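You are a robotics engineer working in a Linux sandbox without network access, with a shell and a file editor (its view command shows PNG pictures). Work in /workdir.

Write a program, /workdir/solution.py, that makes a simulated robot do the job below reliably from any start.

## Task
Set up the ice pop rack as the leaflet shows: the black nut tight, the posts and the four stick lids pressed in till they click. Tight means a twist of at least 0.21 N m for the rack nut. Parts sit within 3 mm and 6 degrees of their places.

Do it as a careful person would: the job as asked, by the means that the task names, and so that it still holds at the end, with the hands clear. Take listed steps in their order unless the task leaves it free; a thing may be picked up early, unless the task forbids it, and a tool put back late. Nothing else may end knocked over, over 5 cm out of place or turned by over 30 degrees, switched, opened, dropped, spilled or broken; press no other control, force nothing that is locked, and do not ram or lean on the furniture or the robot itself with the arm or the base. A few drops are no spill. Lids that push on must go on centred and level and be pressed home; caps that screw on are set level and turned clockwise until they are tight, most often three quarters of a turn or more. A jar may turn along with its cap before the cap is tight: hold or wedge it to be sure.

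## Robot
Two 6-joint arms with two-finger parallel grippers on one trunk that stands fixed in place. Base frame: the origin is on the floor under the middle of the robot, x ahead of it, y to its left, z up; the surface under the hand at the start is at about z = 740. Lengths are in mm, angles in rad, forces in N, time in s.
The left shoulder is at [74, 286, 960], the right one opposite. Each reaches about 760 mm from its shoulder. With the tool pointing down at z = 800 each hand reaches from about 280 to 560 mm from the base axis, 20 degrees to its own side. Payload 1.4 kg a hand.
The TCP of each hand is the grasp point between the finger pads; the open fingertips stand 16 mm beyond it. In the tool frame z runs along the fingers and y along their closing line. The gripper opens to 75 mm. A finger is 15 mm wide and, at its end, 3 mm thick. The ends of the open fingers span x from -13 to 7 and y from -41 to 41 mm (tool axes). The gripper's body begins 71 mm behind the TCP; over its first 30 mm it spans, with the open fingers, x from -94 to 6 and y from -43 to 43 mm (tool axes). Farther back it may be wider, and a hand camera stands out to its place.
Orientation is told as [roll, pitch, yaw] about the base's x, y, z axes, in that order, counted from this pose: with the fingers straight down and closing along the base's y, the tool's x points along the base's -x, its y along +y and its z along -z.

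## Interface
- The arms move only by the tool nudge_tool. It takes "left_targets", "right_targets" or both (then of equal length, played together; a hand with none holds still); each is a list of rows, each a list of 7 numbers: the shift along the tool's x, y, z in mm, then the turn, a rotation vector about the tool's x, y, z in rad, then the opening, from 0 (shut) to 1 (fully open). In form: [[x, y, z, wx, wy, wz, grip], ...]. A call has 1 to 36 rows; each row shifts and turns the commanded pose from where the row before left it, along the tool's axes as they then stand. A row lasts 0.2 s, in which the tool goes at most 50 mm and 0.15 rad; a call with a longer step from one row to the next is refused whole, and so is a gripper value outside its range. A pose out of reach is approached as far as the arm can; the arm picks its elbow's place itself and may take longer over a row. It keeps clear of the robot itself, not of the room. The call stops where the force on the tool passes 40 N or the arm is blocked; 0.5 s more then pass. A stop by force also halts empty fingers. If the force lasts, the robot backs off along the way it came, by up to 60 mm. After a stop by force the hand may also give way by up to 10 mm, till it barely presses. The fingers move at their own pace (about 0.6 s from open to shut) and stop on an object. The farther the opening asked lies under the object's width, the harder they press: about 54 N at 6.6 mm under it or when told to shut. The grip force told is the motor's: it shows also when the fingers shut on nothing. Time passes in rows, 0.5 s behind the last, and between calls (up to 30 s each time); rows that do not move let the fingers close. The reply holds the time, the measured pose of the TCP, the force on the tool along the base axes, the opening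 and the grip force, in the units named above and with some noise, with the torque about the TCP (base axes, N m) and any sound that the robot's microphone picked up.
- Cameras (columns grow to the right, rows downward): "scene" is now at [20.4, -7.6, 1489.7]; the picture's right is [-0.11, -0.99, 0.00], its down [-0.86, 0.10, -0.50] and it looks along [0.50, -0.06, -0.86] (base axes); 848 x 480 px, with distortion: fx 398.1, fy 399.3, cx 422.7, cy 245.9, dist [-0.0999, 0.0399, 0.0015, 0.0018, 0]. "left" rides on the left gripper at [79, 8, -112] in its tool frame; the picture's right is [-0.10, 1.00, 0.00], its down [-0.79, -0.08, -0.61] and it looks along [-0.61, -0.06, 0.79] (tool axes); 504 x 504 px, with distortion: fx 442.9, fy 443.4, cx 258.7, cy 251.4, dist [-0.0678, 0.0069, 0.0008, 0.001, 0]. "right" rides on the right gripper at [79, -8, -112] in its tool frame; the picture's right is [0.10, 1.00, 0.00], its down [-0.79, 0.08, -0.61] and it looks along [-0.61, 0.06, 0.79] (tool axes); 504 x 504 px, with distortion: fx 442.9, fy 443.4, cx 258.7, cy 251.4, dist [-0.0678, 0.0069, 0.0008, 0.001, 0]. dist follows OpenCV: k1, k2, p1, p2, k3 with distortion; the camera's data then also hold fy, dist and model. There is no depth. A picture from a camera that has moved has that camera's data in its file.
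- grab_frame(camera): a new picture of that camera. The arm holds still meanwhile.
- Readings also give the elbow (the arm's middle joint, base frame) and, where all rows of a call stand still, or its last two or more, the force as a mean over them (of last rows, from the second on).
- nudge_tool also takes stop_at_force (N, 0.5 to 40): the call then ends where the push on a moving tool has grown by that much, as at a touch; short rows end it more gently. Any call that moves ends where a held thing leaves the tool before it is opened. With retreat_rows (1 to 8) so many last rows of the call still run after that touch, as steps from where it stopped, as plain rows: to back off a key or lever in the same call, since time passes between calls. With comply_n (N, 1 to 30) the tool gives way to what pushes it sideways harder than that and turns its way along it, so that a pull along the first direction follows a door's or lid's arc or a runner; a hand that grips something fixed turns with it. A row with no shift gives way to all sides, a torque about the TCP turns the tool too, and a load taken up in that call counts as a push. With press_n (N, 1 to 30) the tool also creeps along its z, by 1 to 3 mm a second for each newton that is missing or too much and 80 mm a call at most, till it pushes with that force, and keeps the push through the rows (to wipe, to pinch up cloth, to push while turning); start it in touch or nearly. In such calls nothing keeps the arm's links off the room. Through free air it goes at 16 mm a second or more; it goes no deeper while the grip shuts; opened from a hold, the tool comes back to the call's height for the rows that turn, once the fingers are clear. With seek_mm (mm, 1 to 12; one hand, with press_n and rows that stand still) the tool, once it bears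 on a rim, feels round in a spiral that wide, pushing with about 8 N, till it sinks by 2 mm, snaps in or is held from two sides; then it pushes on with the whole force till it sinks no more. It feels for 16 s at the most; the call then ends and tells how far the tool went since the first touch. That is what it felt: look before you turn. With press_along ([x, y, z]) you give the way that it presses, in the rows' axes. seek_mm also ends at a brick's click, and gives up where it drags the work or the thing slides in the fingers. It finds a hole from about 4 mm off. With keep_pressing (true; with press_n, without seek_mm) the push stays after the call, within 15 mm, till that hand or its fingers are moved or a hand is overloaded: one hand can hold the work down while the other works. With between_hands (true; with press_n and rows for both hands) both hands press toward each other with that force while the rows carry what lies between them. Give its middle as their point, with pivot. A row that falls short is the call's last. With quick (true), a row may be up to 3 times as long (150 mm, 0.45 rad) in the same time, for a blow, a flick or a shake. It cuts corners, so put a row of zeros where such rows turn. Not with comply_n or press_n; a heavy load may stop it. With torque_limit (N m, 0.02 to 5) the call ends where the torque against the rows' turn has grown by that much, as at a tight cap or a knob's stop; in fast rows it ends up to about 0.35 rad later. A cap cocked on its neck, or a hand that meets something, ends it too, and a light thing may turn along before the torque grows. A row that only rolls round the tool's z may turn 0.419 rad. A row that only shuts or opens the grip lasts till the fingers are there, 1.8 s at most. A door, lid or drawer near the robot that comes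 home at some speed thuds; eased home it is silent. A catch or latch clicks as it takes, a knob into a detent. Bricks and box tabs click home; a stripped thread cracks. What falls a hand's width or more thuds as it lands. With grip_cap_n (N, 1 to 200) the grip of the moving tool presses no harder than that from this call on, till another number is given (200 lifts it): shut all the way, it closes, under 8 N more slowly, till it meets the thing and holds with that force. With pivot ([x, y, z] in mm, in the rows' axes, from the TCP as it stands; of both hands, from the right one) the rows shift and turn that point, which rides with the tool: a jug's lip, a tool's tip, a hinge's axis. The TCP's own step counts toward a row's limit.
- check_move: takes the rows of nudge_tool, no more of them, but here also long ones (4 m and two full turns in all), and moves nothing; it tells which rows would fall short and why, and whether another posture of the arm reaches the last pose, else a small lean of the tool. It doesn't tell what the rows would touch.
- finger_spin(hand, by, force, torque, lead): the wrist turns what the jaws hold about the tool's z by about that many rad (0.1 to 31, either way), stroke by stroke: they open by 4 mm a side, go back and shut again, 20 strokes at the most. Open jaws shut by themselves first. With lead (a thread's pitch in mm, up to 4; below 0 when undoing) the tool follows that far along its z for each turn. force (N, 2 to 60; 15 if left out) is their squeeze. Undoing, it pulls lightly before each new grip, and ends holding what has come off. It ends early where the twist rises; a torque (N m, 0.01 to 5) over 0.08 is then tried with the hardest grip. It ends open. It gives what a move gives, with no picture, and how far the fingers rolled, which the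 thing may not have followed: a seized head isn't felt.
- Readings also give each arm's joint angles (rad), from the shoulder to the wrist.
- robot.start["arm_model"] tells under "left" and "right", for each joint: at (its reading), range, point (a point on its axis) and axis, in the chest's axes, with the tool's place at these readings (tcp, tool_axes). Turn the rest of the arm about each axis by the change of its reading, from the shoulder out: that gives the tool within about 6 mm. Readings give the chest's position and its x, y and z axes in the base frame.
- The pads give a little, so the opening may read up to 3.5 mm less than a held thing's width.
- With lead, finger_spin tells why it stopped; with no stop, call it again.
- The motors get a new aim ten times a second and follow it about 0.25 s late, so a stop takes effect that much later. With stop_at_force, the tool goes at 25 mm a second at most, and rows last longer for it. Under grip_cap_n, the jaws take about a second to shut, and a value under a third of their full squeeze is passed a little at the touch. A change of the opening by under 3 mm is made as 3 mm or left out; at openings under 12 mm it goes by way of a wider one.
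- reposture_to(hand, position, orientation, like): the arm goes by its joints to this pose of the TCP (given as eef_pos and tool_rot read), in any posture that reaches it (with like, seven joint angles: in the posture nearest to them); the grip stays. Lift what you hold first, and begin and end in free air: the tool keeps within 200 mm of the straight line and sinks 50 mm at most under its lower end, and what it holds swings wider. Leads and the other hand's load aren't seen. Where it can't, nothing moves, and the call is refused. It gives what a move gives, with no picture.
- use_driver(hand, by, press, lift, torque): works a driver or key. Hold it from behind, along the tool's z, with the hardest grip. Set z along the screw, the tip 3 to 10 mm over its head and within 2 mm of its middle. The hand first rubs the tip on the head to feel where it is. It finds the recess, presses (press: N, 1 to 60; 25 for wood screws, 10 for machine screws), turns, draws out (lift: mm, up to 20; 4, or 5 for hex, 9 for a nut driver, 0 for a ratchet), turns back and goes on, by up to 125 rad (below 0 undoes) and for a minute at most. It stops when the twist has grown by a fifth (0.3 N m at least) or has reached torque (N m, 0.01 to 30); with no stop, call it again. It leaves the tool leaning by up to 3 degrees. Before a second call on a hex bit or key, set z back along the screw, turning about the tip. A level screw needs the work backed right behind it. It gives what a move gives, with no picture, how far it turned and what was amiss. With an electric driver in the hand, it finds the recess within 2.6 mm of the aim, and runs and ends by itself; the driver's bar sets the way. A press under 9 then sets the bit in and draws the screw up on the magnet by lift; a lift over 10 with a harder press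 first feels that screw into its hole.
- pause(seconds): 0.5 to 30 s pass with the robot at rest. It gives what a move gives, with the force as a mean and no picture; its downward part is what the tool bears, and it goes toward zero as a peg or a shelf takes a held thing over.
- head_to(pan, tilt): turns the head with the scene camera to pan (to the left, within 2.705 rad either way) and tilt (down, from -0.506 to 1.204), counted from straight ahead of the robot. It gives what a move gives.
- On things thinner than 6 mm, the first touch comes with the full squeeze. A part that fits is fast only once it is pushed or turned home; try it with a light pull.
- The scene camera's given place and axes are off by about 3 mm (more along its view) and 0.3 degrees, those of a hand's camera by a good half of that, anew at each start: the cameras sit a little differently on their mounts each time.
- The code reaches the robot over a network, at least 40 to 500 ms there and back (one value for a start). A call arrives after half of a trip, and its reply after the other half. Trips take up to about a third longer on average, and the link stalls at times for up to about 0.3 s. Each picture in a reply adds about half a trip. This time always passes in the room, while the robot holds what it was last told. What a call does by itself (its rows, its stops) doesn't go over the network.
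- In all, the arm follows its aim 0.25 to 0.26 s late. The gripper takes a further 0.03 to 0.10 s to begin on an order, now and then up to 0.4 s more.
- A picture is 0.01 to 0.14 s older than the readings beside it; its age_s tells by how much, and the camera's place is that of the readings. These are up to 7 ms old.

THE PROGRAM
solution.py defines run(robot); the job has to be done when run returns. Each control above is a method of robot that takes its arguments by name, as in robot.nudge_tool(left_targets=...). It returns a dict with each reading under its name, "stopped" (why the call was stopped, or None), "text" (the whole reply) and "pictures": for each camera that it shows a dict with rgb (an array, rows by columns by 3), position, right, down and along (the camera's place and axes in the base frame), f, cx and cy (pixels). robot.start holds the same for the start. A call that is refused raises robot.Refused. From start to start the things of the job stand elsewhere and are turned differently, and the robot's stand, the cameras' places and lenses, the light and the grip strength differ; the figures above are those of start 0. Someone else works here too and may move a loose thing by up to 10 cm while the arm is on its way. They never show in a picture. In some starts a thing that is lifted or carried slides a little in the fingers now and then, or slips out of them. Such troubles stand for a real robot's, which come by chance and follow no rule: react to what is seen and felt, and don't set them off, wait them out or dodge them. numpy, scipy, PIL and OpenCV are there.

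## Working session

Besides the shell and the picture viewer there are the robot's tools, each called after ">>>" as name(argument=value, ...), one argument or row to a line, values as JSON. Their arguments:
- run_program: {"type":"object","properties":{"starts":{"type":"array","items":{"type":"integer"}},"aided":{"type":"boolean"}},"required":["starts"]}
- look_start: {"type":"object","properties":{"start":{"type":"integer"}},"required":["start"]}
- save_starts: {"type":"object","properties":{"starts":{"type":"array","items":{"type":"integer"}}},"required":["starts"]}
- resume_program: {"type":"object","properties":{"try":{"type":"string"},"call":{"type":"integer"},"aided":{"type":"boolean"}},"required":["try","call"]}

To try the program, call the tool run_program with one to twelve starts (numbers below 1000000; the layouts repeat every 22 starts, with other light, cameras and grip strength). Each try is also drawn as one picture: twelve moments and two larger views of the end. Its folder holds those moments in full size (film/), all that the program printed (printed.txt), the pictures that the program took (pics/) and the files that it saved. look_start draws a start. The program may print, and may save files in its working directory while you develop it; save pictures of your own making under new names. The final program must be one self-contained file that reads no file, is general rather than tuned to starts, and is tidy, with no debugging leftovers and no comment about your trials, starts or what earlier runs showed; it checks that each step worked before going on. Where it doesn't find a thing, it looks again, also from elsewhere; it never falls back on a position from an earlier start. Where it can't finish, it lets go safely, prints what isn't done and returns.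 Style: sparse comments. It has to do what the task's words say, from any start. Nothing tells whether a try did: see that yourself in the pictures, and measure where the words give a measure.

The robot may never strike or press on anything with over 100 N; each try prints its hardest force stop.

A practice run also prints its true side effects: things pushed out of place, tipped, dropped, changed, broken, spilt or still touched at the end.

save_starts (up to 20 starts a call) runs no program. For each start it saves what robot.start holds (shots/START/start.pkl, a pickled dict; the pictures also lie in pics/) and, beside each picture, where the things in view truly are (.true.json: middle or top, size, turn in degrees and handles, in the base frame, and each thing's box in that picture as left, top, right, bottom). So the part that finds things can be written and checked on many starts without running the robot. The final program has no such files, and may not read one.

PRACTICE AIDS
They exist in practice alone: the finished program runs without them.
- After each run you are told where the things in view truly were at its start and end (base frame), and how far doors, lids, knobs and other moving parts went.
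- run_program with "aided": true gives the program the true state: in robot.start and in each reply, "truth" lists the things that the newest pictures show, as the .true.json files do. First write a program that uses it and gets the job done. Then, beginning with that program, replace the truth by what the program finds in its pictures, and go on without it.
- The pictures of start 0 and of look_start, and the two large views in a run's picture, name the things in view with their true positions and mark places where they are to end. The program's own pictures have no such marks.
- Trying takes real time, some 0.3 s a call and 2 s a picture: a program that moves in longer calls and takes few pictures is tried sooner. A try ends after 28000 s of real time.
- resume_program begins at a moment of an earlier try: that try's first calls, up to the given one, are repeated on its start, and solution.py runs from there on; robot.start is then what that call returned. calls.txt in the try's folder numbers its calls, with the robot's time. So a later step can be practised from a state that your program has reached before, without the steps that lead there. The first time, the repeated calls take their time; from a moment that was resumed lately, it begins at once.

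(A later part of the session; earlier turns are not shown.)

>>> run_program(
  starts=[29,31,36,38,40,44,45,46,49,57],
)

```text
start 29: the program ran to its end; ended at 1501 s after 785 calls; force stops 1, the hardest at 40 N; side effects: none; picture: runs/021_start29/film.png
truly, at the start (base frame, mm): mold plate middle [555.0, -50.0, 756.0], turned -90.0 degrees; round pop mold middle [271.0, 235.0, 784.0], turned -179.0 degrees; round pop mold middle [282.0, 25.0, 784.0], turned 28.0 degrees; flat pop mold middle [462.0, 161.0, 784.0], turned 173.0 degrees; flat pop mold middle [630.0, 97.0, 784.0], turned -84.0 degrees; rack post middle [403.0, 370.0, 793.0], turned -105.0 degrees; rack post middle [390.0, 321.0, 793.0], turned -105.0 degrees; rack nut middle [265.0, 109.0, 751.0], turned -74.0 degrees; round stick lid middle [244.0, -234.0, 763.0], turned -173.0 degrees; round stick lid middle [337.0, -390.0, 763.0], turned 173.0 degrees; flat stick lid middle [612.0, -179.0, 758.0], turned 116.0 degrees; flat stick lid middle [506.0, -195.0, 759.0], turned -157.0 degrees; mold board middle [467.0, 300.0, 755.0], turned -105.0 degrees; rack base middle [420.0, -50.0, 793.0], turned -90.0 degrees; plate rest middle [555.0, -50.0, 747.0], turned -90.0 degrees; lid board middle [494.0, -368.0, 773.0], turned -94.0 degrees
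truly, at the end (base frame, mm): mold plate middle [420.0, -50.0, 830.0], turned -90.0 degrees; round pop mold middle [420.0, -105.0, 801.0], turned -169.0 degrees; round pop mold middle [420.0, 5.0, 801.0], turned 14.0 degrees; flat pop mold middle [420.0, -153.0, 801.0], turned 90.0 degrees; flat pop mold middle [420.0, 53.0, 801.0], turned -90.0 degrees; rack post middle [420.0, -192.0, 794.0], turned -150.0 degrees; rack post middle [420.0, 92.0, 794.0], turned -135.0 degrees; rack nut middle [420.0, -50.0, 844.0], turned 60.0 degrees; round stick lid middle [420.0, -105.0, 839.0], turned -138.0 degrees; round stick lid middle [420.0, 5.0, 839.0], turned -155.0 degrees; flat stick lid middle [420.0, -153.0, 839.0], turned -90.0 degrees; flat stick lid middle [420.0, 53.0, 839.0], turned -90.0 degrees; lid board middle [498.0, -367.0, 773.0], turned -92.0 degrees; mold board middle [467.0, 300.0, 755.0], turned -105.0 degrees

start 31: the program ran to its end; ended at 1043 s after 549 calls; force stops 0; side effects: none; picture: runs/021_start31/film.png
truly, at the start (base frame, mm): mold plate middle [555.0, -115.0, 756.0], turned -93.0 degrees; round pop mold middle [260.0, -105.0, 784.0], turned -98.0 degrees; round pop mold middle [257.0, 293.0, 784.0], turned -165.0 degrees; flat pop mold middle [385.0, 306.0, 784.0], turned 64.0 degrees; flat pop mold middle [570.0, 101.0, 784.0], turned 169.0 degrees; rack post middle [295.0, 215.0, 793.0], turned -90.0 degrees; rack post middle [295.0, 165.0, 793.0], turned -90.0 degrees; rack nut middle [267.0, 18.0, 751.0], turned 123.0 degrees; round stick lid middle [481.0, -284.0, 763.0], turned 139.0 degrees; round stick lid middle [288.0, -623.0, 763.0], turned -110.0 degrees; flat stick lid middle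 [259.0, -262.0, 758.0], turned -172.0 degrees; flat stick lid middle [297.0, -439.0, 762.0], turned 163.0 degrees; mold board middle [375.0, 165.0, 755.0], turned -90.0 degrees; rack base middle [370.0, -150.0, 793.0], turned -90.0 degrees; lid board middle [406.0, -421.0, 773.0], turned -93.0 degrees; plate rest middle [555.0, -115.0, 747.0], turned -93.0 degrees
truly, at the end (base frame, mm): mold plate middle [370.0, -150.0, 830.0], turned -90.0 degrees; round pop mold middle [370.0, -96.0, 801.0], turned -65.0 degrees; round pop mold middle [370.0, -205.0, 801.0], turned 178.0 degrees; flat pop mold middle [371.0, -254.0, 801.0], turned -90.0 degrees; flat pop mold middle [371.0, -48.0, 801.0], turned 90.0 degrees; rack post middle [370.0, -8.0, 794.0], turned -149.0 degrees; rack post middle [370.0, -292.0, 794.0], turned -165.0 degrees; rack nut middle [370.0, -150.0, 844.0], turned 36.0 degrees; round stick lid middle [370.0, -96.0, 839.0], turned -137.0 degrees; round stick lid middle [370.0, -205.0, 839.0], turned 48.0 degrees; flat stick lid middle [371.0, -48.0, 839.0], turned -90.0 degrees; flat stick lid middle [371.0, -254.0, 839.0], turned -89.0 degrees; lid board middle [406.0, -421.0, 773.0], turned -93.0 degrees; mold board middle [375.0, 165.0, 755.0], turned -90.0 degrees; rack base middle [370.0, -150.0, 793.0], turned -90.0 degrees

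start 36: the program ran to its end; ended at 1075 s after 611 calls; force stops 0; side effects: none; picture: runs/021_start36/film.png
truly, at the start (base frame, mm): mold plate middle [505.0, -100.0, 756.0], turned -90.0 degrees; round pop mold middle [249.0, -35.0, 784.0], turned 164.0 degrees; round pop mold middle [266.0, 69.0, 784.0], turned 137.0 degrees; flat pop mold middle [428.0, 352.0, 784.0], turned 168.0 degrees; flat pop mold middle [218.0, 344.0, 784.0], turned -63.0 degrees; rack post middle [390.0, 254.0, 793.0], turned -94.0 degrees; rack post middle [386.0, 204.0, 793.0], turned -94.0 degrees; rack nut middle [470.0, 91.0, 754.0], turned -1.0 degrees; round stick lid middle [511.0, -375.0, 763.0], turned 101.0 degrees; round stick lid middle [243.0, -350.0, 763.0], turned 118.0 degrees; flat stick lid middle [437.0, -298.0, 758.0], turned 67.0 degrees; rack base middle [370.0, -100.0, 793.0], turned -90.0 degrees; plate rest middle [505.0, -100.0, 747.0], turned -90.0 degrees; mold board middle [466.0, 198.0, 755.0], turned -94.0 degrees; lid board middle [375.0, -415.0, 773.0], turned -90.0 degrees; ice pop rack leaflet middle [752.0, -81.0, 873.0], turned -96.0 degrees
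truly, at the end (base frame, mm): mold plate middle [370.0, -101.0, 830.0], turned -90.0 degrees; round pop mold middle [369.0, -46.0, 801.0], turned 161.0 degrees; round pop mold middle [369.0, -155.0, 801.0], turned 86.0 degrees; flat pop mold middle [369.0, -204.0, 801.0], turned 90.0 degrees; flat pop mold middle [369.0, 3.0, 801.0], turned -90.0 degrees; rack post middle [370.0, -242.0, 794.0], turned -105.0 degrees; rack post middle [370.0, 42.0, 794.0], turned -30.0 degrees; rack nut middle [370.0, -100.0, 844.0], turned 68.0 degrees; round stick lid middle [369.0, -46.0, 839.0], turned -64.0 degrees; round stick lid middle [369.0, -155.0, 839.0], turned 116.0 degrees; flat stick lid middle [369.0, -204.0, 839.0], turned -90.0 degrees; flat stick lid middle [369.0, 3.0, 839.0], turned -89.0 degrees; lid board middle [375.0, -415.0, 773.0], turned -90.0 degrees; mold board middle [466.0, 198.0, 755.0], turned -94.0 degrees

start 38: the program ran to its end; ended at 999 s after 556 calls; force stops 0; side effects: none; picture: runs/021_start38/film.png
truly, at the start (base frame, mm): mold plate middle [527.0, 29.0, 756.0], turned -88.0 degrees; round pop mold middle [399.0, 476.0, 784.0], turned 86.0 degrees; round pop mold middle [567.0, 242.0, 784.0], turned -161.0 degrees; flat pop mold middle [252.0, 460.0, 784.0], turned -62.0 degrees; flat pop mold middle [297.0, 183.0, 784.0], turned -124.0 degrees; rack post middle [345.0, 415.0, 793.0], turned -90.0 degrees; rack post middle [345.0, 365.0, 793.0], turned -90.0 degrees; rack nut middle [495.0, 481.0, 751.0], turned -47.0 degrees; round stick lid middle [265.0, -46.0, 763.0], turned 169.0 degrees; flat stick lid middle [593.0, -50.0, 758.0], turned -76.0 degrees; flat stick lid middle [258.0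, -225.0, 758.0], turned -170.0 degrees; mold board middle [425.0, 365.0, 755.0], turned -90.0 degrees; rack base middle [420.0, 50.0, 793.0], turned -90.0 degrees; plate rest middle [527.0, 29.0, 747.0], turned -88.0 degrees; lid board middle [561.0, -284.0, 773.0], turned -104.0 degrees
truly, at the end (base frame, mm): mold plate middle [420.0, 50.0, 830.0], turned -90.0 degrees; round pop mold middle [421.0, -4.0, 801.0], turned -1.0 degrees; round pop mold middle [421.0, 103.0, 801.0], turned -178.0 degrees; flat pop mold middle [421.0, 153.0, 801.0], turned -90.0 degrees; flat pop mold middle [421.0, -53.0, 801.0], turned -90.0 degrees; rack post middle [420.0, 192.0, 794.0], turned -135.0 degrees; rack post middle [420.0, -92.0, 794.0], turned 120.0 degrees; rack nut middle [420.0, 50.0, 844.0], turned -147.0 degrees; round stick lid middle [421.0, 103.0, 839.0], turned -151.0 degrees; round stick lid middle [421.0, -4.0, 839.0], turned 119.0 degrees; flat stick lid middle [421.0, -53.0, 839.0], turned -90.0 degrees; flat stick lid middle [421.0, 153.0, 839.0], turned 90.0 degrees; mold board middle [425.0, 365.0, 755.0], turned -90.0 degrees

start 40: the program ran to its end; ended at 1022 s after 578 calls; force stops 0; side effects: none; picture: runs/021_start40/film.png
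truly, at the start (base frame, mm): mold plate middle [538.0, -84.0, 756.0], turned -83.0 degrees; round pop mold middle [381.0, 348.0, 784.0], turned -121.0 degrees; flat pop mold middle [276.0, -68.0, 784.0], turned -136.0 degrees; flat pop mold middle [291.0, 98.0, 784.0], turned -143.0 degrees; rack post middle [345.0, 265.0, 793.0], turned -90.0 degrees; rack post middle [345.0, 215.0, 793.0], turned -90.0 degrees; rack nut middle [260.0, 196.0, 751.0], turned -24.0 degrees; round stick lid middle [632.0, -188.0, 762.0], turned -67.0 degrees; round stick lid middle [253.0, -440.0, 763.0], turned -127.0 degrees; flat stick lid middle [570.0, -315.0, 758.0], turned 2.0 degrees; flat stick lid middle [258.0, -263.0, 758.0], turned 35.0 degrees; rack base middle [420.0, -100.0, 793.0], turned -90.0 degrees; lid board middle [435.0, -373.0, 773.0], turned -91.0 degrees; mold board middle [425.0, 215.0, 755.0], turned -90.0 degrees; plate rest middle [538.0, -84.0, 747.0], turned -83.0 degrees
truly, at the end (base frame, mm): mold plate middle [421.0, -101.0, 830.0], turned -90.0 degrees; round pop mold middle [420.0, -46.0, 801.0], turned 105.0 degrees; round pop mold middle [420.0, -155.0, 801.0], turned -171.0 degrees; flat pop mold middle [420.0, -203.0, 801.0], turned -90.0 degrees; flat pop mold middle [420.0, 3.0, 801.0], turned -90.0 degrees; rack post middle [420.0, 42.0, 794.0], turned -151.0 degrees; rack post middle [420.0, -242.0, 794.0], turned -180.0 degrees; rack nut middle [420.0, -100.0, 844.0], turned -121.0 degrees; round stick lid middle [420.0, -155.0, 839.0], turned 131.0 degrees; round stick lid middle [420.0, -46.0, 839.0], turned -116.0 degrees; flat stick lid middle [420.0, -203.0, 839.0], turned -90.0 degrees; flat stick lid middle [420.0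, 3.0, 839.0], turned -90.0 degrees; lid board middle [435.0, -373.0, 773.0], turned -91.0 degrees; mold board middle [425.0, 215.0, 755.0], turned -90.0 degrees

start 44: the program ran to its end; ended at 928 s after 536 calls; force stops 0; side effects: none; picture: runs/021_start44/film.png
truly, at the start (base frame, mm): mold plate middle [564.0, -135.0, 756.0], turned -105.0 degrees; round pop mold middle [316.0, 114.0, 784.0], turned -27.0 degrees; round pop mold middle [506.0, 364.0, 784.0], turned -160.0 degrees; flat pop mold middle [623.0, 93.0, 784.0], turned -115.0 degrees; flat pop mold middle [673.0, 179.0, 784.0], turned -74.0 degrees; rack post middle [345.0, 265.0, 793.0], turned -90.0 degrees; rack post middle [345.0, 215.0, 793.0], turned -90.0 degrees; rack nut middle [300.0, -69.0, 751.0], turned -73.0 degrees; round stick lid middle [596.0, -332.0, 763.0], turned 20.0 degrees; round stick lid middle [514.0, -555.0, 763.0], turned -112.0 degrees; flat stick lid middle [403.0, -340.0, 766.0], turned 90.0 degrees; flat stick lid middle [268.0, -371.0, 758.0], turned 10.0 degrees; mold board middle [425.0, 215.0, 755.0], turned -90.0 degrees; rack base middle [420.0, -100.0, 793.0], turned -90.0 degrees; lid board middle [425.0, -415.0, 773.0], turned -90.0 degrees; plate rest middle [564.0, -135.0, 747.0], turned -105.0 degrees
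truly, at the end (base frame, mm): mold plate middle [420.0, -99.0, 830.0], turned -90.0 degrees; round pop mold middle [419.0, -46.0, 801.0], turned -24.0 degrees; round pop mold middle [420.0, -154.0, 801.0], turned 83.0 degrees; flat pop mold middle [420.0, -203.0, 801.0], turned -90.0 degrees; flat pop mold middle [420.0, 3.0, 801.0], turned -90.0 degrees; rack post middle [420.0, 42.0, 794.0], turned -150.0 degrees; rack post middle [420.0, -242.0, 794.0], turned 180.0 degrees; rack nut middle [420.0, -100.0, 844.0], turned -150.0 degrees; round stick lid middle [419.0, -46.0, 839.0], turned 167.0 degrees; round stick lid middle [420.0, -154.0, 839.0], turned 134.0 degrees; flat stick lid middle [420.0, -203.0, 839.0], turned 90.0 degrees; flat stick lid middle [420.0, 3.0, 839.0], turned -91.0 degrees; lid board middle [425.0, -415.0, 773.0], turned -90.0 degrees; mold board middle [425.0, 215.0, 755.0], turned -90.0 degrees

start 45: the program ran to its end; ended at 1174 s after 611 calls; force stops 0; side effects: none; picture: runs/021_start45/film.png
truly, at the start (base frame, mm): mold plate middle [555.0, -50.0, 756.0], turned -90.0 degrees; round pop mold middle [292.0, 161.0, 784.0], turned -115.0 degrees; round pop mold middle [441.0, 392.0, 784.0], turned 92.0 degrees; flat pop mold middle [623.0, 214.0, 784.0], turned -77.0 degrees; flat pop mold middle [381.0, 386.0, 784.0], turned 171.0 degrees; rack post middle [345.0, 315.0, 793.0], turned -90.0 degrees; rack post middle [345.0, 265.0, 793.0], turned -90.0 degrees; rack nut middle [310.0, 414.0, 751.0], turned 39.0 degrees; round stick lid middle [432.0, -484.0, 763.0], turned -157.0 degrees; round stick lid middle [260.0, -248.0, 763.0], turned -77.0 degrees; flat stick lid middle [545.0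, -239.0, 758.0], turned 146.0 degrees; flat stick lid middle [336.0, -265.0, 758.0], turned 61.0 degrees; mold board middle [425.0, 265.0, 755.0], turned -90.0 degrees; rack base middle [420.0, -50.0, 793.0], turned -90.0 degrees; plate rest middle [555.0, -50.0, 747.0], turned -90.0 degrees; lid board middle [425.0, -365.0, 773.0], turned -90.0 degrees
truly, at the end (base frame, mm): mold plate middle [421.0, -50.0, 830.0], turned -90.0 degrees; round pop mold middle [420.0, 3.0, 801.0], turned -128.0 degrees; round pop mold middle [419.0, -105.0, 801.0], turned 22.0 degrees; flat pop mold middle [420.0, 53.0, 801.0], turned -90.0 degrees; flat pop mold middle [420.0, -153.0, 801.0], turned 90.0 degrees; rack post middle [420.0, 92.0, 794.0], turned -105.0 degrees; rack post middle [420.0, -192.0, 794.0], turned -164.0 degrees; rack nut middle [420.0, -50.0, 844.0], turned -117.0 degrees; round stick lid middle [419.0, -105.0, 839.0], turned 137.0 degrees; round stick lid middle [420.0, 3.0, 839.0], turned 136.0 degrees; flat stick lid middle [420.0, 53.0, 839.0], turned -90.0 degrees; flat stick lid middle [420.0, -153.0, 839.0], turned -90.0 degrees; lid board middle [425.0, -365.0, 773.0], turned -90.0 degrees; mold board middle [425.0, 265.0, 755.0], turned -90.0 degrees

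start 46: the program ran to its end; ended at 936 s after 522 calls; force stops 0; side effects: none; picture: runs/021_start46/film.png
truly, at the start (base frame, mm): mold plate middle [559.0, -5.0, 756.0], turned -94.0 degrees; round pop mold middle [293.0, 175.0, 784.0], turned 78.0 degrees; round pop mold middle [299.0, 16.0, 784.0], turned -139.0 degrees; flat pop mold middle [450.0, 154.0, 784.0], turned -160.0 degrees; flat pop mold middle [548.0, 411.0, 784.0], turned -99.0 degrees; rack post middle [345.0, 315.0, 793.0], turned -90.0 degrees; rack post middle [345.0, 265.0, 793.0], turned -90.0 degrees; rack nut middle [420.0, 396.0, 751.0], turned 149.0 degrees; round stick lid middle [631.0, -383.0, 757.0], turned 14.0 degrees; round stick lid middle [400.0, -489.0, 762.0], turned -180.0 degrees; flat stick lid middle [448.0, -286.0, 758.0], turned 161.0 degrees; flat stick lid middle [577.0, -471.0, 758.0], turned 27.0 degrees; mold board middle [425.0, 265.0, 755.0], turned -90.0 degrees; rack base middle [420.0, -50.0, 793.0], turned -90.0 degrees; lid board middle [491.0, -375.0, 773.0], turned -80.0 degrees; plate rest middle [559.0, -5.0, 747.0], turned -94.0 degrees
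truly, at the end (base frame, mm): mold plate middle [420.0, -50.0, 830.0], turned -90.0 degrees; round pop mold middle [420.0, 4.0, 801.0], turned 56.0 degrees; round pop mold middle [421.0, -103.0, 801.0], turned -169.0 degrees; flat pop mold middle [419.0, -152.0, 801.0], turned -90.0 degrees; flat pop mold middle [420.0, 53.0, 801.0], turned 90.0 degrees; rack post middle [420.0, 92.0, 794.0], turned -135.0 degrees; rack nut middle [420.0, -50.0, 844.0], turned 32.0 degrees; round stick lid middle [420.0, 4.0, 839.0], turned 135.0 degrees; round stick lid middle [421.0, -103.0, 839.0], turned 135.0 degrees; flat stick lid middle [420.0, 53.0, 839.0], turned -90.0 degrees; flat stick lid middle [419.0, -152.0, 839.0], turned 90.0 degrees; lid board middle [491.0, -375.0, 773.0], turned -80.0 degrees; mold board middle [425.0, 265.0, 755.0], turned -90.0 degrees

start 49: the program ran to its end; ended at 1730 s after 891 calls; force stops 0; side effects: none; picture: runs/021_start49/film.png
truly, at the start (base frame, mm): mold plate middle [675.0, -36.0, 756.0], turned -90.0 degrees; round pop mold middle [475.0, 427.0, 784.0], turned 140.0 degrees; flat pop mold middle [379.0, 408.0, 784.0], turned 83.0 degrees; flat pop mold middle [430.0, 111.0, 752.0], turned 64.0 degrees; rack nut middle [420.0, 166.0, 751.0], turned -18.0 degrees; round stick lid middle [402.0, -102.0, 763.0], turned -83.0 degrees; round stick lid middle [459.0, -296.0, 770.0], turned -37.0 degrees; flat stick lid middle [348.0, -143.0, 759.0], turned 165.0 degrees; flat stick lid middle [486.0, -480.0, 758.0], turned -177.0 degrees; rack base middle [520.0, -50.0, 793.0], turned -90.0 degrees; lid board middle [510.0, -345.0, 773.0], turned -122.0 degrees; mold board middle [603.0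, 243.0, 755.0], turned -93.0 degrees; plate rest middle [675.0, -36.0, 747.0], turned -90.0 degrees
truly, at the end (base frame, mm): mold plate middle [519.0, -50.0, 830.0], turned -91.0 degrees; round pop mold middle [521.0, 4.0, 801.0], turned -129.0 degrees; round pop mold middle [518.0, -103.0, 801.0], turned -15.0 degrees; flat pop mold middle [521.0, 52.0, 801.0], turned -91.0 degrees; flat pop mold middle [516.0, -152.0, 801.0], turned -91.0 degrees; rack post middle [521.0, 92.0, 794.0], turned -101.0 degrees; rack post middle [515.0, -192.0, 794.0], turned -165.0 degrees; rack nut middle [518.0, -50.0, 844.0], turned -56.0 degrees; round stick lid middle [518.0, -103.0, 839.0], turned 104.0 degrees; round stick lid middle [521.0, 4.0, 839.0], turned -151.0 degrees; flat stick lid middle [516.0, -152.0, 839.0], turned -90.0 degrees; flat stick lid middle [521.0, 52.0, 839.0], turned -92.0 degrees; lid board middle [510.0, -345.0, 773.0], turned -122.0 degrees

start 57: the program ran to its end; ended at 1006 s after 563 calls; force stops 0; side effects: none; picture: runs/021_start57/film.png
truly, at the start (base frame, mm): mold plate middle [494.0, -132.0, 756.0], turned -84.0 degrees; round pop mold middle [467.0, 290.0, 784.0], turned 97.0 degrees; round pop mold middle [218.0, 12.0, 784.0], turned 53.0 degrees; flat pop mold middle [256.0, -68.0, 784.0], turned -43.0 degrees; flat pop mold middle [194.0, 182.0, 752.0], turned -39.0 degrees; rack post middle [334.0, 208.0, 793.0], turned -100.0 degrees; rack post middle [325.0, 158.0, 793.0], turned -100.0 degrees; rack nut middle [249.0, 335.0, 751.0], turned -111.0 degrees; round stick lid middle [262.0, -166.0, 763.0], turned -135.0 degrees; round stick lid middle [500.0, -187.0, 772.0], turned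 18.0 degrees; flat stick lid middle [416.0, -367.0, 757.0], turned -50.0 degrees; flat stick lid middle [241.0, -325.0, 758.0], turned -109.0 degrees; rack base middle [370.0, -150.0, 793.0], turned -90.0 degrees; plate rest middle [494.0, -132.0, 747.0], turned -84.0 degrees; mold board middle [404.0, 145.0, 755.0], turned -100.0 degrees; lid board middle [375.0, -465.0, 773.0], turned -90.0 degrees
truly, at the end (base frame, mm): mold plate middle [370.0, -150.0, 830.0], turned -90.0 degrees; round pop mold middle [370.0, -205.0, 801.0], turned -1.0 degrees; round pop mold middle [369.0, -97.0, 801.0], turned 37.0 degrees; flat pop mold middle [369.0, -48.0, 801.0], turned -90.0 degrees; flat pop mold middle [370.0, -254.0, 801.0], turned -90.0 degrees; rack post middle [370.0, -8.0, 794.0], turned -105.0 degrees; rack post middle [370.0, -292.0, 794.0], turned -120.0 degrees; rack nut middle [370.0, -150.0, 844.0], turned 177.0 degrees; round stick lid middle [369.0, -97.0, 839.0], turned -51.0 degrees; round stick lid middle [370.0, -205.0, 839.0], turned 177.0 degrees; flat stick lid middle [370.0, -254.0, 839.0], turned -90.0 degrees; flat stick lid middle [369.0, -48.0, 839.0], turned -90.0 degrees; lid board middle [375.0, -465.0, 773.0], turned -90.0 degrees; rack base middle [370.0, -150.0, 793.0], turned -90.0 degrees
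```

```bash
cd /workdir; for d in runs/021_*; do echo "== $d snaps $(grep -a -c 'snap' $d/log.txt) printed: $(cat $d/printed.txt | head -c 300)"; grep -a -E "SETBACK|W.lose|identified|thud|crack|END|Traceback" $d/log.txt | cut -c1-170; done; ls runs/021_start46; cat dev/lg.sh
```

```text
== runs/021_start29 snaps 6 printed: 
250 542.5      !! SETBACK the right arm is held back
610 1182.7        !! SETBACK the flat lid does not go in
617 1202.3        !! SETBACK the right arm is held back
624 1221.1        !! SETBACK the right arm is held back
627 1233.7      W.lose flat lid[ 342.9 -542.7  786.8] l93
632 1239.6      identified flat lid[ 347.7 -558.6  758.2] l107 [ 93.8  19.1 -29. ]
637 1250.6      !! SETBACK the right arm is held back
642 1261.5      !! SETBACK the right arm is held back
698 1354.3      !! SETBACK the right arm was stopped: stopped in row 10 (right hand): the force on the tool passed its limit at 40 N (the readings are from after the stop
708 1373.8      W.lose mold board[459.6 301.1 754.8] l0
721 1396.1      identified flat lid[ 350.3 -558.6  757.4] l107 [ 93.7  18.8 -29.4]
785 1501.3  END cpu 145 looks 142 rss 377
== runs/021_start31 snaps 6 printed: 
387 773.7      !! SETBACK something stands too close to the round lid
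549 1042.8  END cpu 90 looks 82 rss 343
== runs/021_start36 snaps 6 printed: 
 36  90.7      !! SETBACK the right arm was stopped: stopped in row 14 (right hand): the held thing left the tool; the commanded pose is now the measured one
 36  90.7    W.lose post[ 354.7 -235.8  821.6] l1
 41 103.8      identified post[ 397.4 -221.5  753.9] l89 [  5.9 -99.8   2.5]
 85 168.3      W.lose post[ 395.7 -221.6  756.1] l89
 85 168.3        identified post[ 395.4 -221.2  756. ] l90 [  7.4 -99.7   0.8]
 85 168.3      !! SETBACK the post is not where it was
 88 177.4      W.lose post[ 395.3 -221.4  756.7] l90
 93 186.7      !! SETBACK the post has slipped
 93 186.7    W.lose post[ 399.9 -220.9  781.3] l91
 99 201.1      identified post[ 397. -222.  755.] l89 [-18.8 -98.2   2. ]
384 735.0      !! SETBACK the round lid lies otherwise than expected
394 750.5      W.lose round lid[ 495.1 -376.4  762.6] l111
437 813.7      identified round lid[ 496.5 -376.   759.1] l111 [ 50.7  78.5 -35.6]
457 848.4      !! SETBACK the round lid lies otherwise than expected
507 926.1      W.lose nut[ 145.3 -474.5  763.5] l86
611 1075.4  END cpu 129 looks 100 rss 411
== runs/021_start38 snaps 6 printed: 
427 791.2      !! SETBACK the right arm was stopped: stopped in row 11 (right hand): the held thing left the tool; the commanded pose is now the measured one
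427 791.2    W.lose flat lid[ 372.6 -277.9  782.4] l107
432 801.9      identified flat lid[ 374.3 -284.3  760.5] l106 [-67.7  68.3 -27.5]
556 999.2  END cpu 90 looks 83 rss 358
== runs/021_start40 snaps 6 printed: 
224 459.5      !! SETBACK the left arm was stopped: stopped in row 7 (left hand): the held thing left the tool; the commanded pose is now the measured one
224 459.5    W.lose round mold[490.1 136.3 882. ] l2
229 469.6      identified round mold[475.  208.9 792.6] l0 [  0.  -0. 100.]
578 1021.7  END cpu 100 looks 89 rss 343
== runs/021_start44 snaps 6 printed: 
536 927.9  END cpu 85 looks 81 rss 368
== runs/021_start45 snaps 6 printed: 
317 655.1      !! SETBACK the flat mold has slipped
317 655.1    W.lose flat mold[629.7 219.7 806.4] l0
322 667.2      identified flat mold[626.8 218.9 783.1] l0 [ -0.2  -0.  100. ]
611 1173.7  END cpu 88 looks 87 rss 358
== runs/021_start46 snaps 6 printed: 
522 935.6  END cpu 81 looks 76 rss 374
== runs/021_start49 snaps 6 printed: 
 99 202.6      !! SETBACK the left arm was stopped: stopped in row 7 (left hand): the held thing left the tool; the commanded pose is now the measured one
 99 202.6    W.lose post[528.6  99.1 822.1] l0
115 250.9      identified post[541.3 140.5 753.1] l90 [  -1.3 -100.    -0.7]
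238 463.1        !! SETBACK the plate does not go in
243 471.9        !! SETBACK the plate has turned in the hand
308 567.9        !! SETBACK the plate does not go in
311 578.1      W.lose plate[ 701.2 -428.2  735.9] l11
317 591.5      identified plate[ 690.2 -427.3  743.7] l0 [ -0.1   0.1 100. ]
328 616.0      !! SETBACK the right arm was stopped: stopped in row 14 (right hand): the held thing left the tool; the commanded pose is now the measured one
328 616.0    W.lose plate[559.5 -97.2 887.6] l2
333 624.3      identified plate[ 589.2 -160.6  750.7] l16 [27.1  2.  96.2]
526 1038.3      - l 14 at [530.1  12.1 967.9] lag [0. 0. 0.] [0. 0. 0.] F [ 2.5 -0.4 -0.3] Tz 0.03 w 0.0 held [532.5   7.6 877.6] heard: thud stopped in row 11 (left hand
526 1038.3      !! SETBACK the left arm was stopped: stopped in row 11 (left hand): the held thing left the tool; the commanded pose is now the measured one
526 1038.3    W.lose round mold[532.6   7.4 921.6] l0
532 1053.2      identified round mold[571.7  33.9 793.1] l0 [ -0.1  -0.1 100. ]
827 1610.5      W.lose lid board[ 506.9 -348.7  773. ] l0
837 1628.3    !! SETBACK the flat lid cannot be brought to its place
891 1729.5  END cpu 144 looks 122 rss 377
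== runs/021_start57 snaps 6 printed: 
293 583.5      W.lose flat mold[198.3 183.2 752.5] l85
563 1006.3  END cpu 95 looks 83 rss 310
calls.txt
film
film.png
lk
log.txt
ov
pics
printed.txt
solution.py
state_0026.pkl
state_0067.pkl
state_0106.pkl
state_0144.pkl
state_0250.pkl
state_0271.pkl
state_0293.pkl
state_0312.pkl
state_0334.pkl
state_0361.pkl
state_0409.pkl
state_0459.pkl
state_0521.pkl
# sh dev/lg.sh RUN FROM TO [lag] : compact log
awk -v a=$2 -v b=$3 '$1>=a && $1<=b' /workdir/runs/$1/log.txt | sed -E 's/  +/ /g; s/\[ /[/g; s/; the commanded pose.*//; s/stopped in row ([0-9]+) \([a-z]+ hand\):/STOP\1/; s/grip_c=200//; s/stop_a=10/s/' | if [ -z "$4" ]; then sed -E 's/lag \[[^]]*\] \[[^]]*\] //'; else cat; fi | cut -c1-${W:-170}
```

```bash
cd /workdir; W=190 sh dev/lg.sh 021_start29 560 730 | grep -v "^ *[0-9]* [0-9.]* look" | head -190
```

```text
560 1052.6 - r 1 at [516.3 -413. 887.7] F [-0.9 0.4 -0.5] Tz -0.01 w 15.7 held [527.2 -407.9 859.2] 
561 1054.2 - r 5 at [517.4 -412.2 881.2] F [-3. -0.5 3.3] Tz 0.02 w 15.7 held [528.5 -407. 852.8] s 
562 1056.1 - r 11 at [520.4 -408.1 880.6] F [-0.3 0. 0.2] Tz 0.00 w 15.7 held [533.1 -402.6 852.9] s STOP6 the force on the tool changed by as much as was asked
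563 1057.4 - r 3 at [517.9 -412.7 878.4] F [0.7 -0.1 -0.6] Tz 0.04 w 15.7 held [530.6 -407.5 850.7] 
564 1057.4 tracked [-0.2 0.1 -0.9] [0.3 7.1 0.8]
565 1059.8 - r 5 at [514.8 -412. 887.2] F [0.8 -0.3 0.2] Tz 0.00 w 15.7 held [525.1 -407.6 860.2] 
566 1060.6 - r 1 at [514.6 -412.9 885.5] F [-0.7 0.4 0.3] Tz 0.04 w 15.7 held [524.8 -408.3 858.4] 
567 1061.9 - r 3 at [511.5 -417.7 883. ] F [-0.2 -0.6 -0.9] Tz 0.03 w 15.7 held [521.5 -413.4 855.8] 
568 1063.6 - r 5 at [511.7 -416.4 879.7] F [-3.2 -1.1 3.8] Tz -0.02 w 15.7 held [522.3 -412.3 852.7] s 
569 1065.4 - r 11 at [511.2 -412.4 878.9] F [0.9 0.1 1. ] Tz -0.01 w 15.7 held [523.4 -408.3 852.6] s STOP6 the force on the tool changed by as much as was asked
570 1066.7 - r 3 at [509. -415.6 880.3] F [1.5 0.7 -0.9] Tz 0.02 w 15.7 held [521.3 -412. 854. ] 
571 1068.5 - r 6 at [517.1 -417.1 884.5] F [1.2 -0.8 -1.5] Tz 0.03 w 15.7 held [527.2 -412.1 857.5] 
572 1069.8 - r 3 at [517.5 -414.3 883.8] F [-0.8 -0.4 -1.7] Tz -0.02 w 15.7 held [527.4 -409.1 856.7] 
573 1071.2 - r 4 at [514.6 -420.4 883.5] F [1.3 0.3 0. ] Tz 0.02 w 15.7 held [524.7 -415.8 856.4] 
574 1072.7 - r 4 at [515.3 -419. 879.7] F [-1.9 1.2 4.3] Tz -0.03 w 15.7 held [525.8 -414.4 852.7] s 
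575 1074.4 - r 11 at [514.7 -416.1 879.7] F [0.6 -1. 0.4] Tz 0.03 w 15.7 held [526.4 -411.4 853.3] s STOP5 the force on the tool changed by as much as was asked
576 1075.7 - r 3 at [511.7 -419.4 880.4] F [1.4 0.2 0. ] Tz -0.03 w 15.7 held [523.5 -415. 854. ] 
577 1077.7 - r 7 at [516.7 -412.2 883.4] F [0.8 -0.6 -1.1] Tz 0.03 w 15.7 held [527.2 -407.9 856.4] 
578 1079.0 - r 3 at [513.5 -417.7 882.6] F [-0.2 0.2 -1. ] Tz -0.03 w 15.7 held [523.9 -413.7 855.5] 
579 1080.5 - r 4 at [514.1 -415.3 879.8] F [-1.6 -0.1 1.4] Tz -0.03 w 15.7 held [524.9 -411.4 852.9] s 
580 1082.2 - r 11 at [515.7 -411.8 879.5] F [0.2 -0.1 -0.3] Tz 0.01 w 15.7 held [528.2 -408.1 853.3] s STOP6 the force on the tool changed by as much as was asked
581 1083.5 - r 3 at [513.2 -416.7 879.4] F [0.6 -0.5 -0.1] Tz 0.00 w 15.7 held [525.6 -413.4 853. ] 
582 1085.8 - r 8 at [515.8 -415. 883.7] F [-0.3 0.6 -0.5] Tz -0.03 w 15.7 held [525.6 -409.6 856.7] 
583 1086.7 - r 1 at [514.7 -414.1 886.4] F [0.3 0.6 -1.6] Tz -0.03 w 15.7 held [524.5 -408.6 859.4] 
584 1088.3 - r 5 at [513.1 -413.9 876.1] F [0.5 -0.7 -0.3] Tz -0.01 w 15.7 held [522.8 -408.4 849.1] s 
585 1090.5 - r 11 at [512.9 -413.3 859.5] F [1.2 -1. -2.1] Tz 0.00 w 15.7 held [523. -407.8 832.6] s STOP7 the force on the tool changed by as much as was asked
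586 1091.7 - r 3 at [512.4 -412.6 862.1] F [0.8 -0.1 0. ] Tz -0.01 w 15.7 held [522.7 -407.2 835.3] 
587 1091.7 tracked [0.2 -0.1 -1.5] [-0.2 11.8 -0.2]
588 1095.6 - r 12 at [519.9 -412.3 875.3] F [-0.7 -1. -1.7] Tz 0.00 w 15.7 held [524.9 -409.8 848.7] 
589 1098.0 - r 9 at [518.6 -419.3 873.1] F [1.1 0.1 -0.4] Tz 0.02 w 15.7 held [520.4 -418.6 846. ] 
590 1101.9 - r 16 at [520. -418.2 874. ] F [-0.3 0.3 -0.7] Tz -0.05 w 15.7 held [525.4 -416.5 847.5] s 
591 1103.5 - r 11 at [518.4 -420. 858.4] F [-0.7 -0.3 0.6] Tz -0.02 w 15.7 held [523.4 -418.3 831.8] s 
592 1106.0 - r 9 at [520.2 -426.6 885.6] F [0.4 0.4 -0.5] Tz 0.00 w 15.7 held [521.2 -427.1 858.5] 
593 1108.8 - r 16 at [483.8 -394.7 895.4] F [0.6 -1. -2. ] Tz -0.01 w 15.7 held [488.9 -391.7 868.9] 
594 1112.1 - r 13 at [509.6 -416.3 922.3] F [-0.3 0.8 -1.1] Tz -0.01 w 15.7 held [507.9 -417.4 895.3] 
595 1115.6 - r 14 at [536.5 -434.3 895.7] F [-0.1 0. 0.3] Tz -0.05 w 15.7 held [538.2 -433.5 868.6] s 
596 1119.1 - r 14 at [562.7 -457.3 917.4] F [-0.5 1. -0.7] Tz -0.01 w 15.7 held [558. -460.6 890.9] 
597 1124.9 - r 26 at [437.7 -339.7 987.1] F [0.7 0.1 -0.7] Tz 0.03 w 15.7 held [444. -337.6 960.7] 
598 1128.4 - r 14 at [488. -349.2 1012.5] F [-0.7 0.7 -0.5] Tz -0.01 w 15.7 held [487.7 -351.3 985.4] 
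600 1138.0 - r 41 at [538.8 -436.7 896.7] F [-0.2 0.3 0.8] Tz 0.02 w 15.7 held [541.5 -437.5 869.7] s 
601 1141.2 - r 13 at [565.1 -457.3 916.1] F [-1.4 0.7 0.3] Tz 0.01 w 15.7 held [561.4 -461.9 889.6] 
602 1146.2 - r 22 at [445.8 -361. 939.8] F [0.2 0.2 0.1] Tz -0.01 w 15.7 held [449. -359.4 912.9] 
603 1149.5 - r 13 at [482.2 -374.9 969.3] F [-1. -0.3 -0.9] Tz -0.02 w 15.7 held [478.8 -377.4 942.5] 
604 1156.0 - r 29 at [540. -434.1 894.8] F [-0.6 0.8 0.2] Tz 0.01 w 15.7 held [541.6 -433.2 867.7] s 
605 1159.5 - r 14 at [565.8 -456.3 915.3] F [-1.2 0.4 -0.5] Tz -0.02 w 15.7 held [560.8 -459.4 888.8] 
606 1165.8 - r 28 at [431.8 -331.8 995.5] F [0.1 0.1 1. ] Tz 0.02 w 15.7 held [438.8 -329.8 969.4] 
607 1169.3 - r 14 at [483. -338.9 1019.7] F [-1. -0.2 -1. ] Tz -0.01 w 15.7 held [483.3 -341. 992.6] 
609 1179.2 - r 43 at [534.9 -433.1 897.3] F [0.1 -0.3 0.9] Tz 0.00 w 15.7 held [537.5 -434. 870.3] s 
610 1182.7 - r 14 at [561.8 -453.9 917.5] F [-0.6 -0.4 0. ] Tz 0.01 w 15.7 held [557.9 -458.7 891.1] 
610 1182.7 !! SETBACK the flat lid does not go in
611 1185.3 - r 10 at [617.8 -465.1 1019.9] F [-2. 1.3 -1.4] Tz 0.00 w 15.7 held [607.9 -473.6 996.1] 
612 1185.3 J.put flat lid[608.5 -473.5 996.3] l49 right w18 pitch80 skew0 cost5.4 table[415.1 -558.9 758.4] l107 False
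613 1192.8 - r 27 at [400.6 -603.6 857.5] F [-1.6 0.9 -0.8] Tz 0.00 w 15.7 held [422.4 -590.2 848.2] 
613 1192.8 J.lower right table[415.1 -558.9 758.4] l107
614 1197.5 - r 20 at [357.7 -550.1 814.3] F [0.2 -1.1 -1.1] Tz 0.02 w 15.7 held [381.1 -536.2 812.5] s 
616 1200.0 - r 6 at [388.3 -580.2 797.8] F [-0.7 1.1 0.1] Tz -0.02 w 15.7 held [411.5 -566.8 795.7] 
617 1202.3 - r 8 at [363.5 -560.4 831. ] F [0.9 -0.4 -0.3] Tz 0.00 w 15.7 held [386.5 -546.8 828.8] 
617 1202.3 !! SETBACK the right arm is held back
618 1204.8 - r 9 at [381.5 -547.5 930.3] F [-0.6 0.8 -0.9] Tz 0.01 w 15.7 held [404.2 -533.4 927.9] 
619 1204.8 J.put flat lid[404.8 -533.5 928.2] l107 right w18 pitch80 skew0 cost5.4 table[415.1 -558.8 758.4] l107 False
620 1207.7 - r 7 at [424.4 -629.3 854.7] F [-2.3 3. -1.5] Tz -0.02 w 15.7 held [436.7 -607.4 845.6] 
620 1207.7 J.lower right table[415.1 -558.8 758.4] l107
621 1214.2 - r 28 at [336. -519. 814.6] F [1. -0.7 -0.3] Tz -0.01 w 15.7 held [349.1 -495.7 812.3] s 
623 1217.8 - r 11 at [398.2 -594.8 789.7] F [-1. 2.4 0. ] Tz -0.01 w 15.7 held [411.4 -571.2 787.5] 
624 1221.1 - r 13 at [342.2 -535.8 826.2] F [0.9 -0.8 0.1] Tz 0.00 w 15.7 held [355.2 -512.1 824.2] 
624 1221.1 !! SETBACK the right arm is held back
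625 1223.8 - r 10 at [318.7 -469.6 918.4] F [-0.6 0.5 -0.2] Tz 0.03 w 15.7 held [331.6 -445.8 916.3] 
625 1223.8 J.set_down right
626 1228.6 - r 19 at [408.3 -542.3 878.3] F [0. 1.2 0.1] Tz -0.02 w 15.7 held [382.6 -544.2 869.7] 
627 1233.7 - r 21 at [368.4 -540.7 795.5] F [0.1 0.5 0.3] Tz 0.00 w 15.7 held [342.8 -542.7 786.8] s 
627 1233.7 J.let_go right
627 1233.7 W.lose flat lid[342.9 -542.7 786.8] l93
628 1234.8 - r 1 at [368.4 -540.6 795.3] F [0.5 0.4 -0.1] Tz 0.03 w 29.6  
628 1234.8 J.install flat lid
628 1234.8 J.scan (39, 3) 2
629 1237.0 - r 10 at [380.7 -564.1 987.4] F [-1.7 1.2 -0.6] Tz -0.01 w 75.0 
631 1239.6 - r 8 at [329.5 -533.1 1032.3] F [-0.3 0. -0.2] Tz 0.00 w 75.0 
632 1239.6 identified flat lid[347.7 -558.6 758.2] l107 [93.8 19.1 -29. ]
632 1239.6 J.pick flat lid[347.7 -558.6 758.2] l107 right w18 pitch90 skew0 cost12.6
633 1243.4 - r 8 at [401.8 -580.2 930.5] F [-2.3 1.8 -1.1] Tz -0.01 w 75.0 
635 1245.0 - r 1 at [401.8 -579.5 929.7] F [1.1 -0.2 -1. ] Tz -0.02 w 32.2  
636 1248.7 - r 15 at [362.1 -542.4 827. ] F [-2. 1.6 -0.2] Tz 0.00 w 32.2 
637 1250.6 - r 6 at [337.4 -523.2 833.9] F [1.4 0.2 0.4] Tz 0.00 w 32.2 
637 1250.6 !! SETBACK the right arm is held back
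637 1250.6 J.install flat lid
637 1250.6 J.pick flat lid[348.4 -559.6 758.5] l107 right w10 pitch100 skew0 cost13.3
638 1254.3 - r 6 at [328.9 -565.9 948.8] F [-1.2 -0.5 -0.5] Tz 0.03 w 74.9 
640 1256.1 - r 1 at [328.2 -565.5 950.1] F [0.9 -0.6 0.2] Tz 0.00 w 24.0  
641 1259.5 - r 14 at [321.7 -565.2 833.1] F [0.4 0.6 1. ] Tz -0.05 w 24.0 
642 1261.5 - r 6 at [308.7 -563.7 836.6] F [-0.1 1.2 -0.7] Tz -0.03 w 24.0 
642 1261.5 !! SETBACK the right arm is held back
642 1261.5 J.survey
642 1261.5 J.scan (462, 3) 12
643 1264.7 - r 12 at [211.4 -413.4 1056.6] F [0.8 0.1 0.5] Tz 0.01 w 75.0 
644 1271.0 - l 28 at [273. 161.6 1201.6] F [0.8 0.4 1.5] Tz -0.03 w 74.9 
646 1272.7 - r 3 at [209.5 -413.6 1056.4] F [1.1 1.2 -0.4] Tz 0.01 w 75.0 
647 1275.8 - l 12 at [395.7 335.6 1149.2] F [-1.5 1.7 -1.2] Tz 0.01 w 74.9 
649 1277.5 - r 3 at [211. -413.3 1057.1] F [0.8 0.3 2.3] Tz -0.01 w 75.0 
650 1279.2 - l 5 at [468.9 225.7 1114.4] F [-0.6 0.8 -0.1] Tz 0.01 w 74.9 
652 1280.8 - r 3 at [211.7 -413.3 1055.9] F [1.4 0.4 0.4] Tz -0.02 w 75.0 
653 1284.9 - l 17 at [208. 478.2 1007.8] F [-0.4 -1.1 0.6] Tz 0.00 w 74.9 
655 1288.0 - l 10 at [186.7 489.7 979.4] F [-0.9 -0.1 0.2] Tz -0.01 w 74.9 
656 1292.0 - r 16 at [392.6 47.6 1171.6] F [-1.3 -1.3 -1.7] Tz 0.01 w 75.0 
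658 1293.6 - r 9 at [474.1 21.6 1167.1] F [-0.5 0.1 -1. ] Tz 0.04 w 75.0 
660 1295.7 - r 11 at [357.1 -92.7 1133.5] F [1. 0. 1.] Tz -0.01 w 75.0 
662 1297.8 - r 22 at [419.1 -103.5 1188.6] F [-2.1 0.4 -1.6] Tz -0.07 w 75.0 
664 1299.9 - r 22 at [398.2 -252.5 1125.4] F [1.5 0.1 1.5] Tz 0.00 w 75.0 
666 1301.1 - r 11 at [395.2 -252. 1123.8] F [1.2 -0.6 -0.3] Tz -0.02 w 75.0 
668 1302.6 - r 16 at [381. -274. 1110.2] F [1. 0.5 0.7] Tz -0.02 w 75.0 
671 1305.1 - r 47 at [410.5 -277. 1110.7] F [-1.1 0.6 -1.5] Tz 0.02 w 75.0 
672 1305.1 found base[408.6 -49.7 814.1] l0
672 1305.1 found mold board[459.6 301.2 754.8] l0
672 1305.1 found lid board[481.6 -367.7 773. ] l0
672 1305.1 found plate rest[544.7 -50.2 746.9] l0
672 1305.1 STATE [('flat lid', -103.0)] cpu 132
672 1305.1 J.install flat lid
672 1305.1 J.scan (39, 3) 2
673 1316.2 - r 8 at [537.5 -377.1 1037.9] F [0.7 -0.4 0.6] Tz 0.00 w 75.0 
675 1319.5 - r 10 at [539.9 -265.5 1100.6] F [-2.3 0.9 -0.9] Tz 0.00 w 75.0 
676 1319.5 J.scan (101, 3) 4
677 1322.1 - r 17 at [351.8 -285.4 1051.4] F [-0.9 1.1 -1.1] Tz 0.00 w 75.0 
680 1324.2 - r 45 at [351.6 -285. 1050.2] F [-0.6 0.4 0.4] Tz 0.00 w 75.0 
682 1326.5 - r 12 at [300.6 -124.8 1005.7] F [0.8 -0.2 0. ] Tz 0.00 w 75.0 
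684 1330.4 - r 23 at [260.3 -537. 888.9] F [-1.7 1.6 0.6] Tz 0.00 w 75.0 
685 1330.4 J.scan (462, 3) 10
686 1331.8 - r 23 at [264.5 -535.8 888.3] F [-1. -0.1 -0.3] Tz 0.01 w 75.0 
687 1337.7 - l 26 at [320. 261.7 1171.5] F [0.1 -0.9 0.3] Tz 0.00 w 74.9 
689 1339.3 - r 3 at [265.2 -535.1 889.3] F [-1. 1.5 -0.2] Tz -0.01 w 75.0 
690 1341.9 - l 9 at [286.1 383.6 1135.3] F [0.5 -0.1 1. ] Tz 0.00 w 74.9 
692 1343.3 - r 1 at [265.2 -535.3 889. ] F [-0.7 1.6 -0.4] Tz 0.01 w 75.0 
693 1346.0 - l 10 at [324.4 486.7 922.8] F [2. -0.3 0.1] Tz -0.03 w 74.9 
695 1350.0 - l 15 at [185.9 489.9 980.6] F [0.7 0.5 0.7] Tz 0.01 w 74.9 
696 1351.0 - r 30 at [267.4 -534. 888.9] F [0. -0.1 -1.5] Tz -0.01 w 75.0 
698 1354.3 - r 18 at [181.2 -428.9 753.6] F [1.2 -1.7 4.8] Tz -0.27 w 74.9 STOP10 the force on the tool passed its limit at 40 N (the readings are from after the stop)
698 1354.3 !! SETBACK the right arm was stopped: STOP10 the force on the tool passed its limit at 40 N (the readings are from after the stop)
699 1356.2 - r 6 at [215.1 -427.6 802.6] F [-0.1 0.2 -0.7] Tz 0.01 w 75.0 
699 1356.2 J.install flat lid
699 1356.2 J.scan (462, 3) 10
700 1359.2 - r 10 at [196.7 -470.9 978. ] F [0.6 -0.5 0.6] Tz 0.02 w 75.0 
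701 1365.7 - l 29 at [315. 91.3 1228. ] F [-1.2 1.1 -0.8] Tz 0.01 w 74.9 
703 1367.7 - l 5 at [282.8 142.1 1247. ] F [0.9 0.9 0.3] Tz -0.02 w 74.9 
705 1371.8 - l 15 at [277.2 528.9 1182. ] F [-1. 0.2 -0.7] Tz 0.03 w 74.9 
707 1373.8 - l 5 at [247.2 528.1 1079.1] F [0.7 -0.4 1.1] Tz 0.01 w 74.9 
708 1373.8 W.lose mold board[459.6 301.1 754.8] l0
709 1378.5 - l 17 at [186.2 489.2 981.4] F [-0.7 -0.4 -0.7] Tz 0.00 w 74.9 
710 1382.6 - r 17 at [169.3 -65.9 1272.9] F [-0.2 -0.3 -2. ] Tz 0.04 w 75.0 
712 1383.8 - r 1 at [169.4 -66.1 1272.9] F [-0.3 -0.5 -1.2] Tz -0.01 w 75.0 
714 1387.0 - r 11 at [192.1 -254.5 985.5] F [0.5 -0.9 -0.2] Tz 0.00 w 75.0 
716 1390.9 - r 14 at [254.2 -383.9 1126.1] F [0.2 -0.7 -0.6] Tz 0.01 w 75.0 
717 1390.9 regained lid board [1.7 1.5 -0. ] was 0.48
718 1393.4 - r 7 at [376.9 -402.2 1192.8] F [-0.4 0. -0.7] Tz 0.00 w 75.0 
720 1396.1 - r 8 at [293.8 -516. 1022.2] F [-1.8 1.1 -0.5] Tz 0.04 w 75.0 
721 1396.1 identified flat lid[350.3 -558.6 757.4] l107 [93.7 18.8 -29.4]
721 1396.1 J.pick flat lid[350.3 -558.6 757.4] l107 right w10 pitch130 skew0 cost12.8
722 1402.5 - r 12 at [302.2 -567.5 828.5] F [-1. 2.2 0.2] Tz 0.01 w 75.0 
724 1404.1 - r 1 at [301.7 -566.5 827.5] F [-0.6 -1.3 -0.1] Tz 0.00 w 24.2  
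725 1405.0 - r 1 at [303.3 -568.1 827.3] F [0.5 -0.6 0.5] Tz -0.01 w 24.2 
726 1406.9 - r 6 at [318.4 -565.8 789.3] F [-0.1 1.1 1. ] Tz -0.01 w 24.2 
727 1407.7 - r 1 at [319. -565.6 789.9] F [0.1 0.7 0.3] Tz 0.02 w 24.2 
728 1409.6 - r 6 at [326.3 -564.1 775.1] F [-0.1 0. 0.3] Tz 0.03 w 24.2 s 
729 1410.9 - r 1 at [326.3 -563.8 774.6] F [-0.4 -1. 0.8] Tz 0.00 w 8.8  
730 1412.4 - r 4 at [326.2 -564.1 800.2] F [-0.3 -0.9 -1. ] Tz 0.02 w 8.8 held [349.6 -559.5 783.9] 
```

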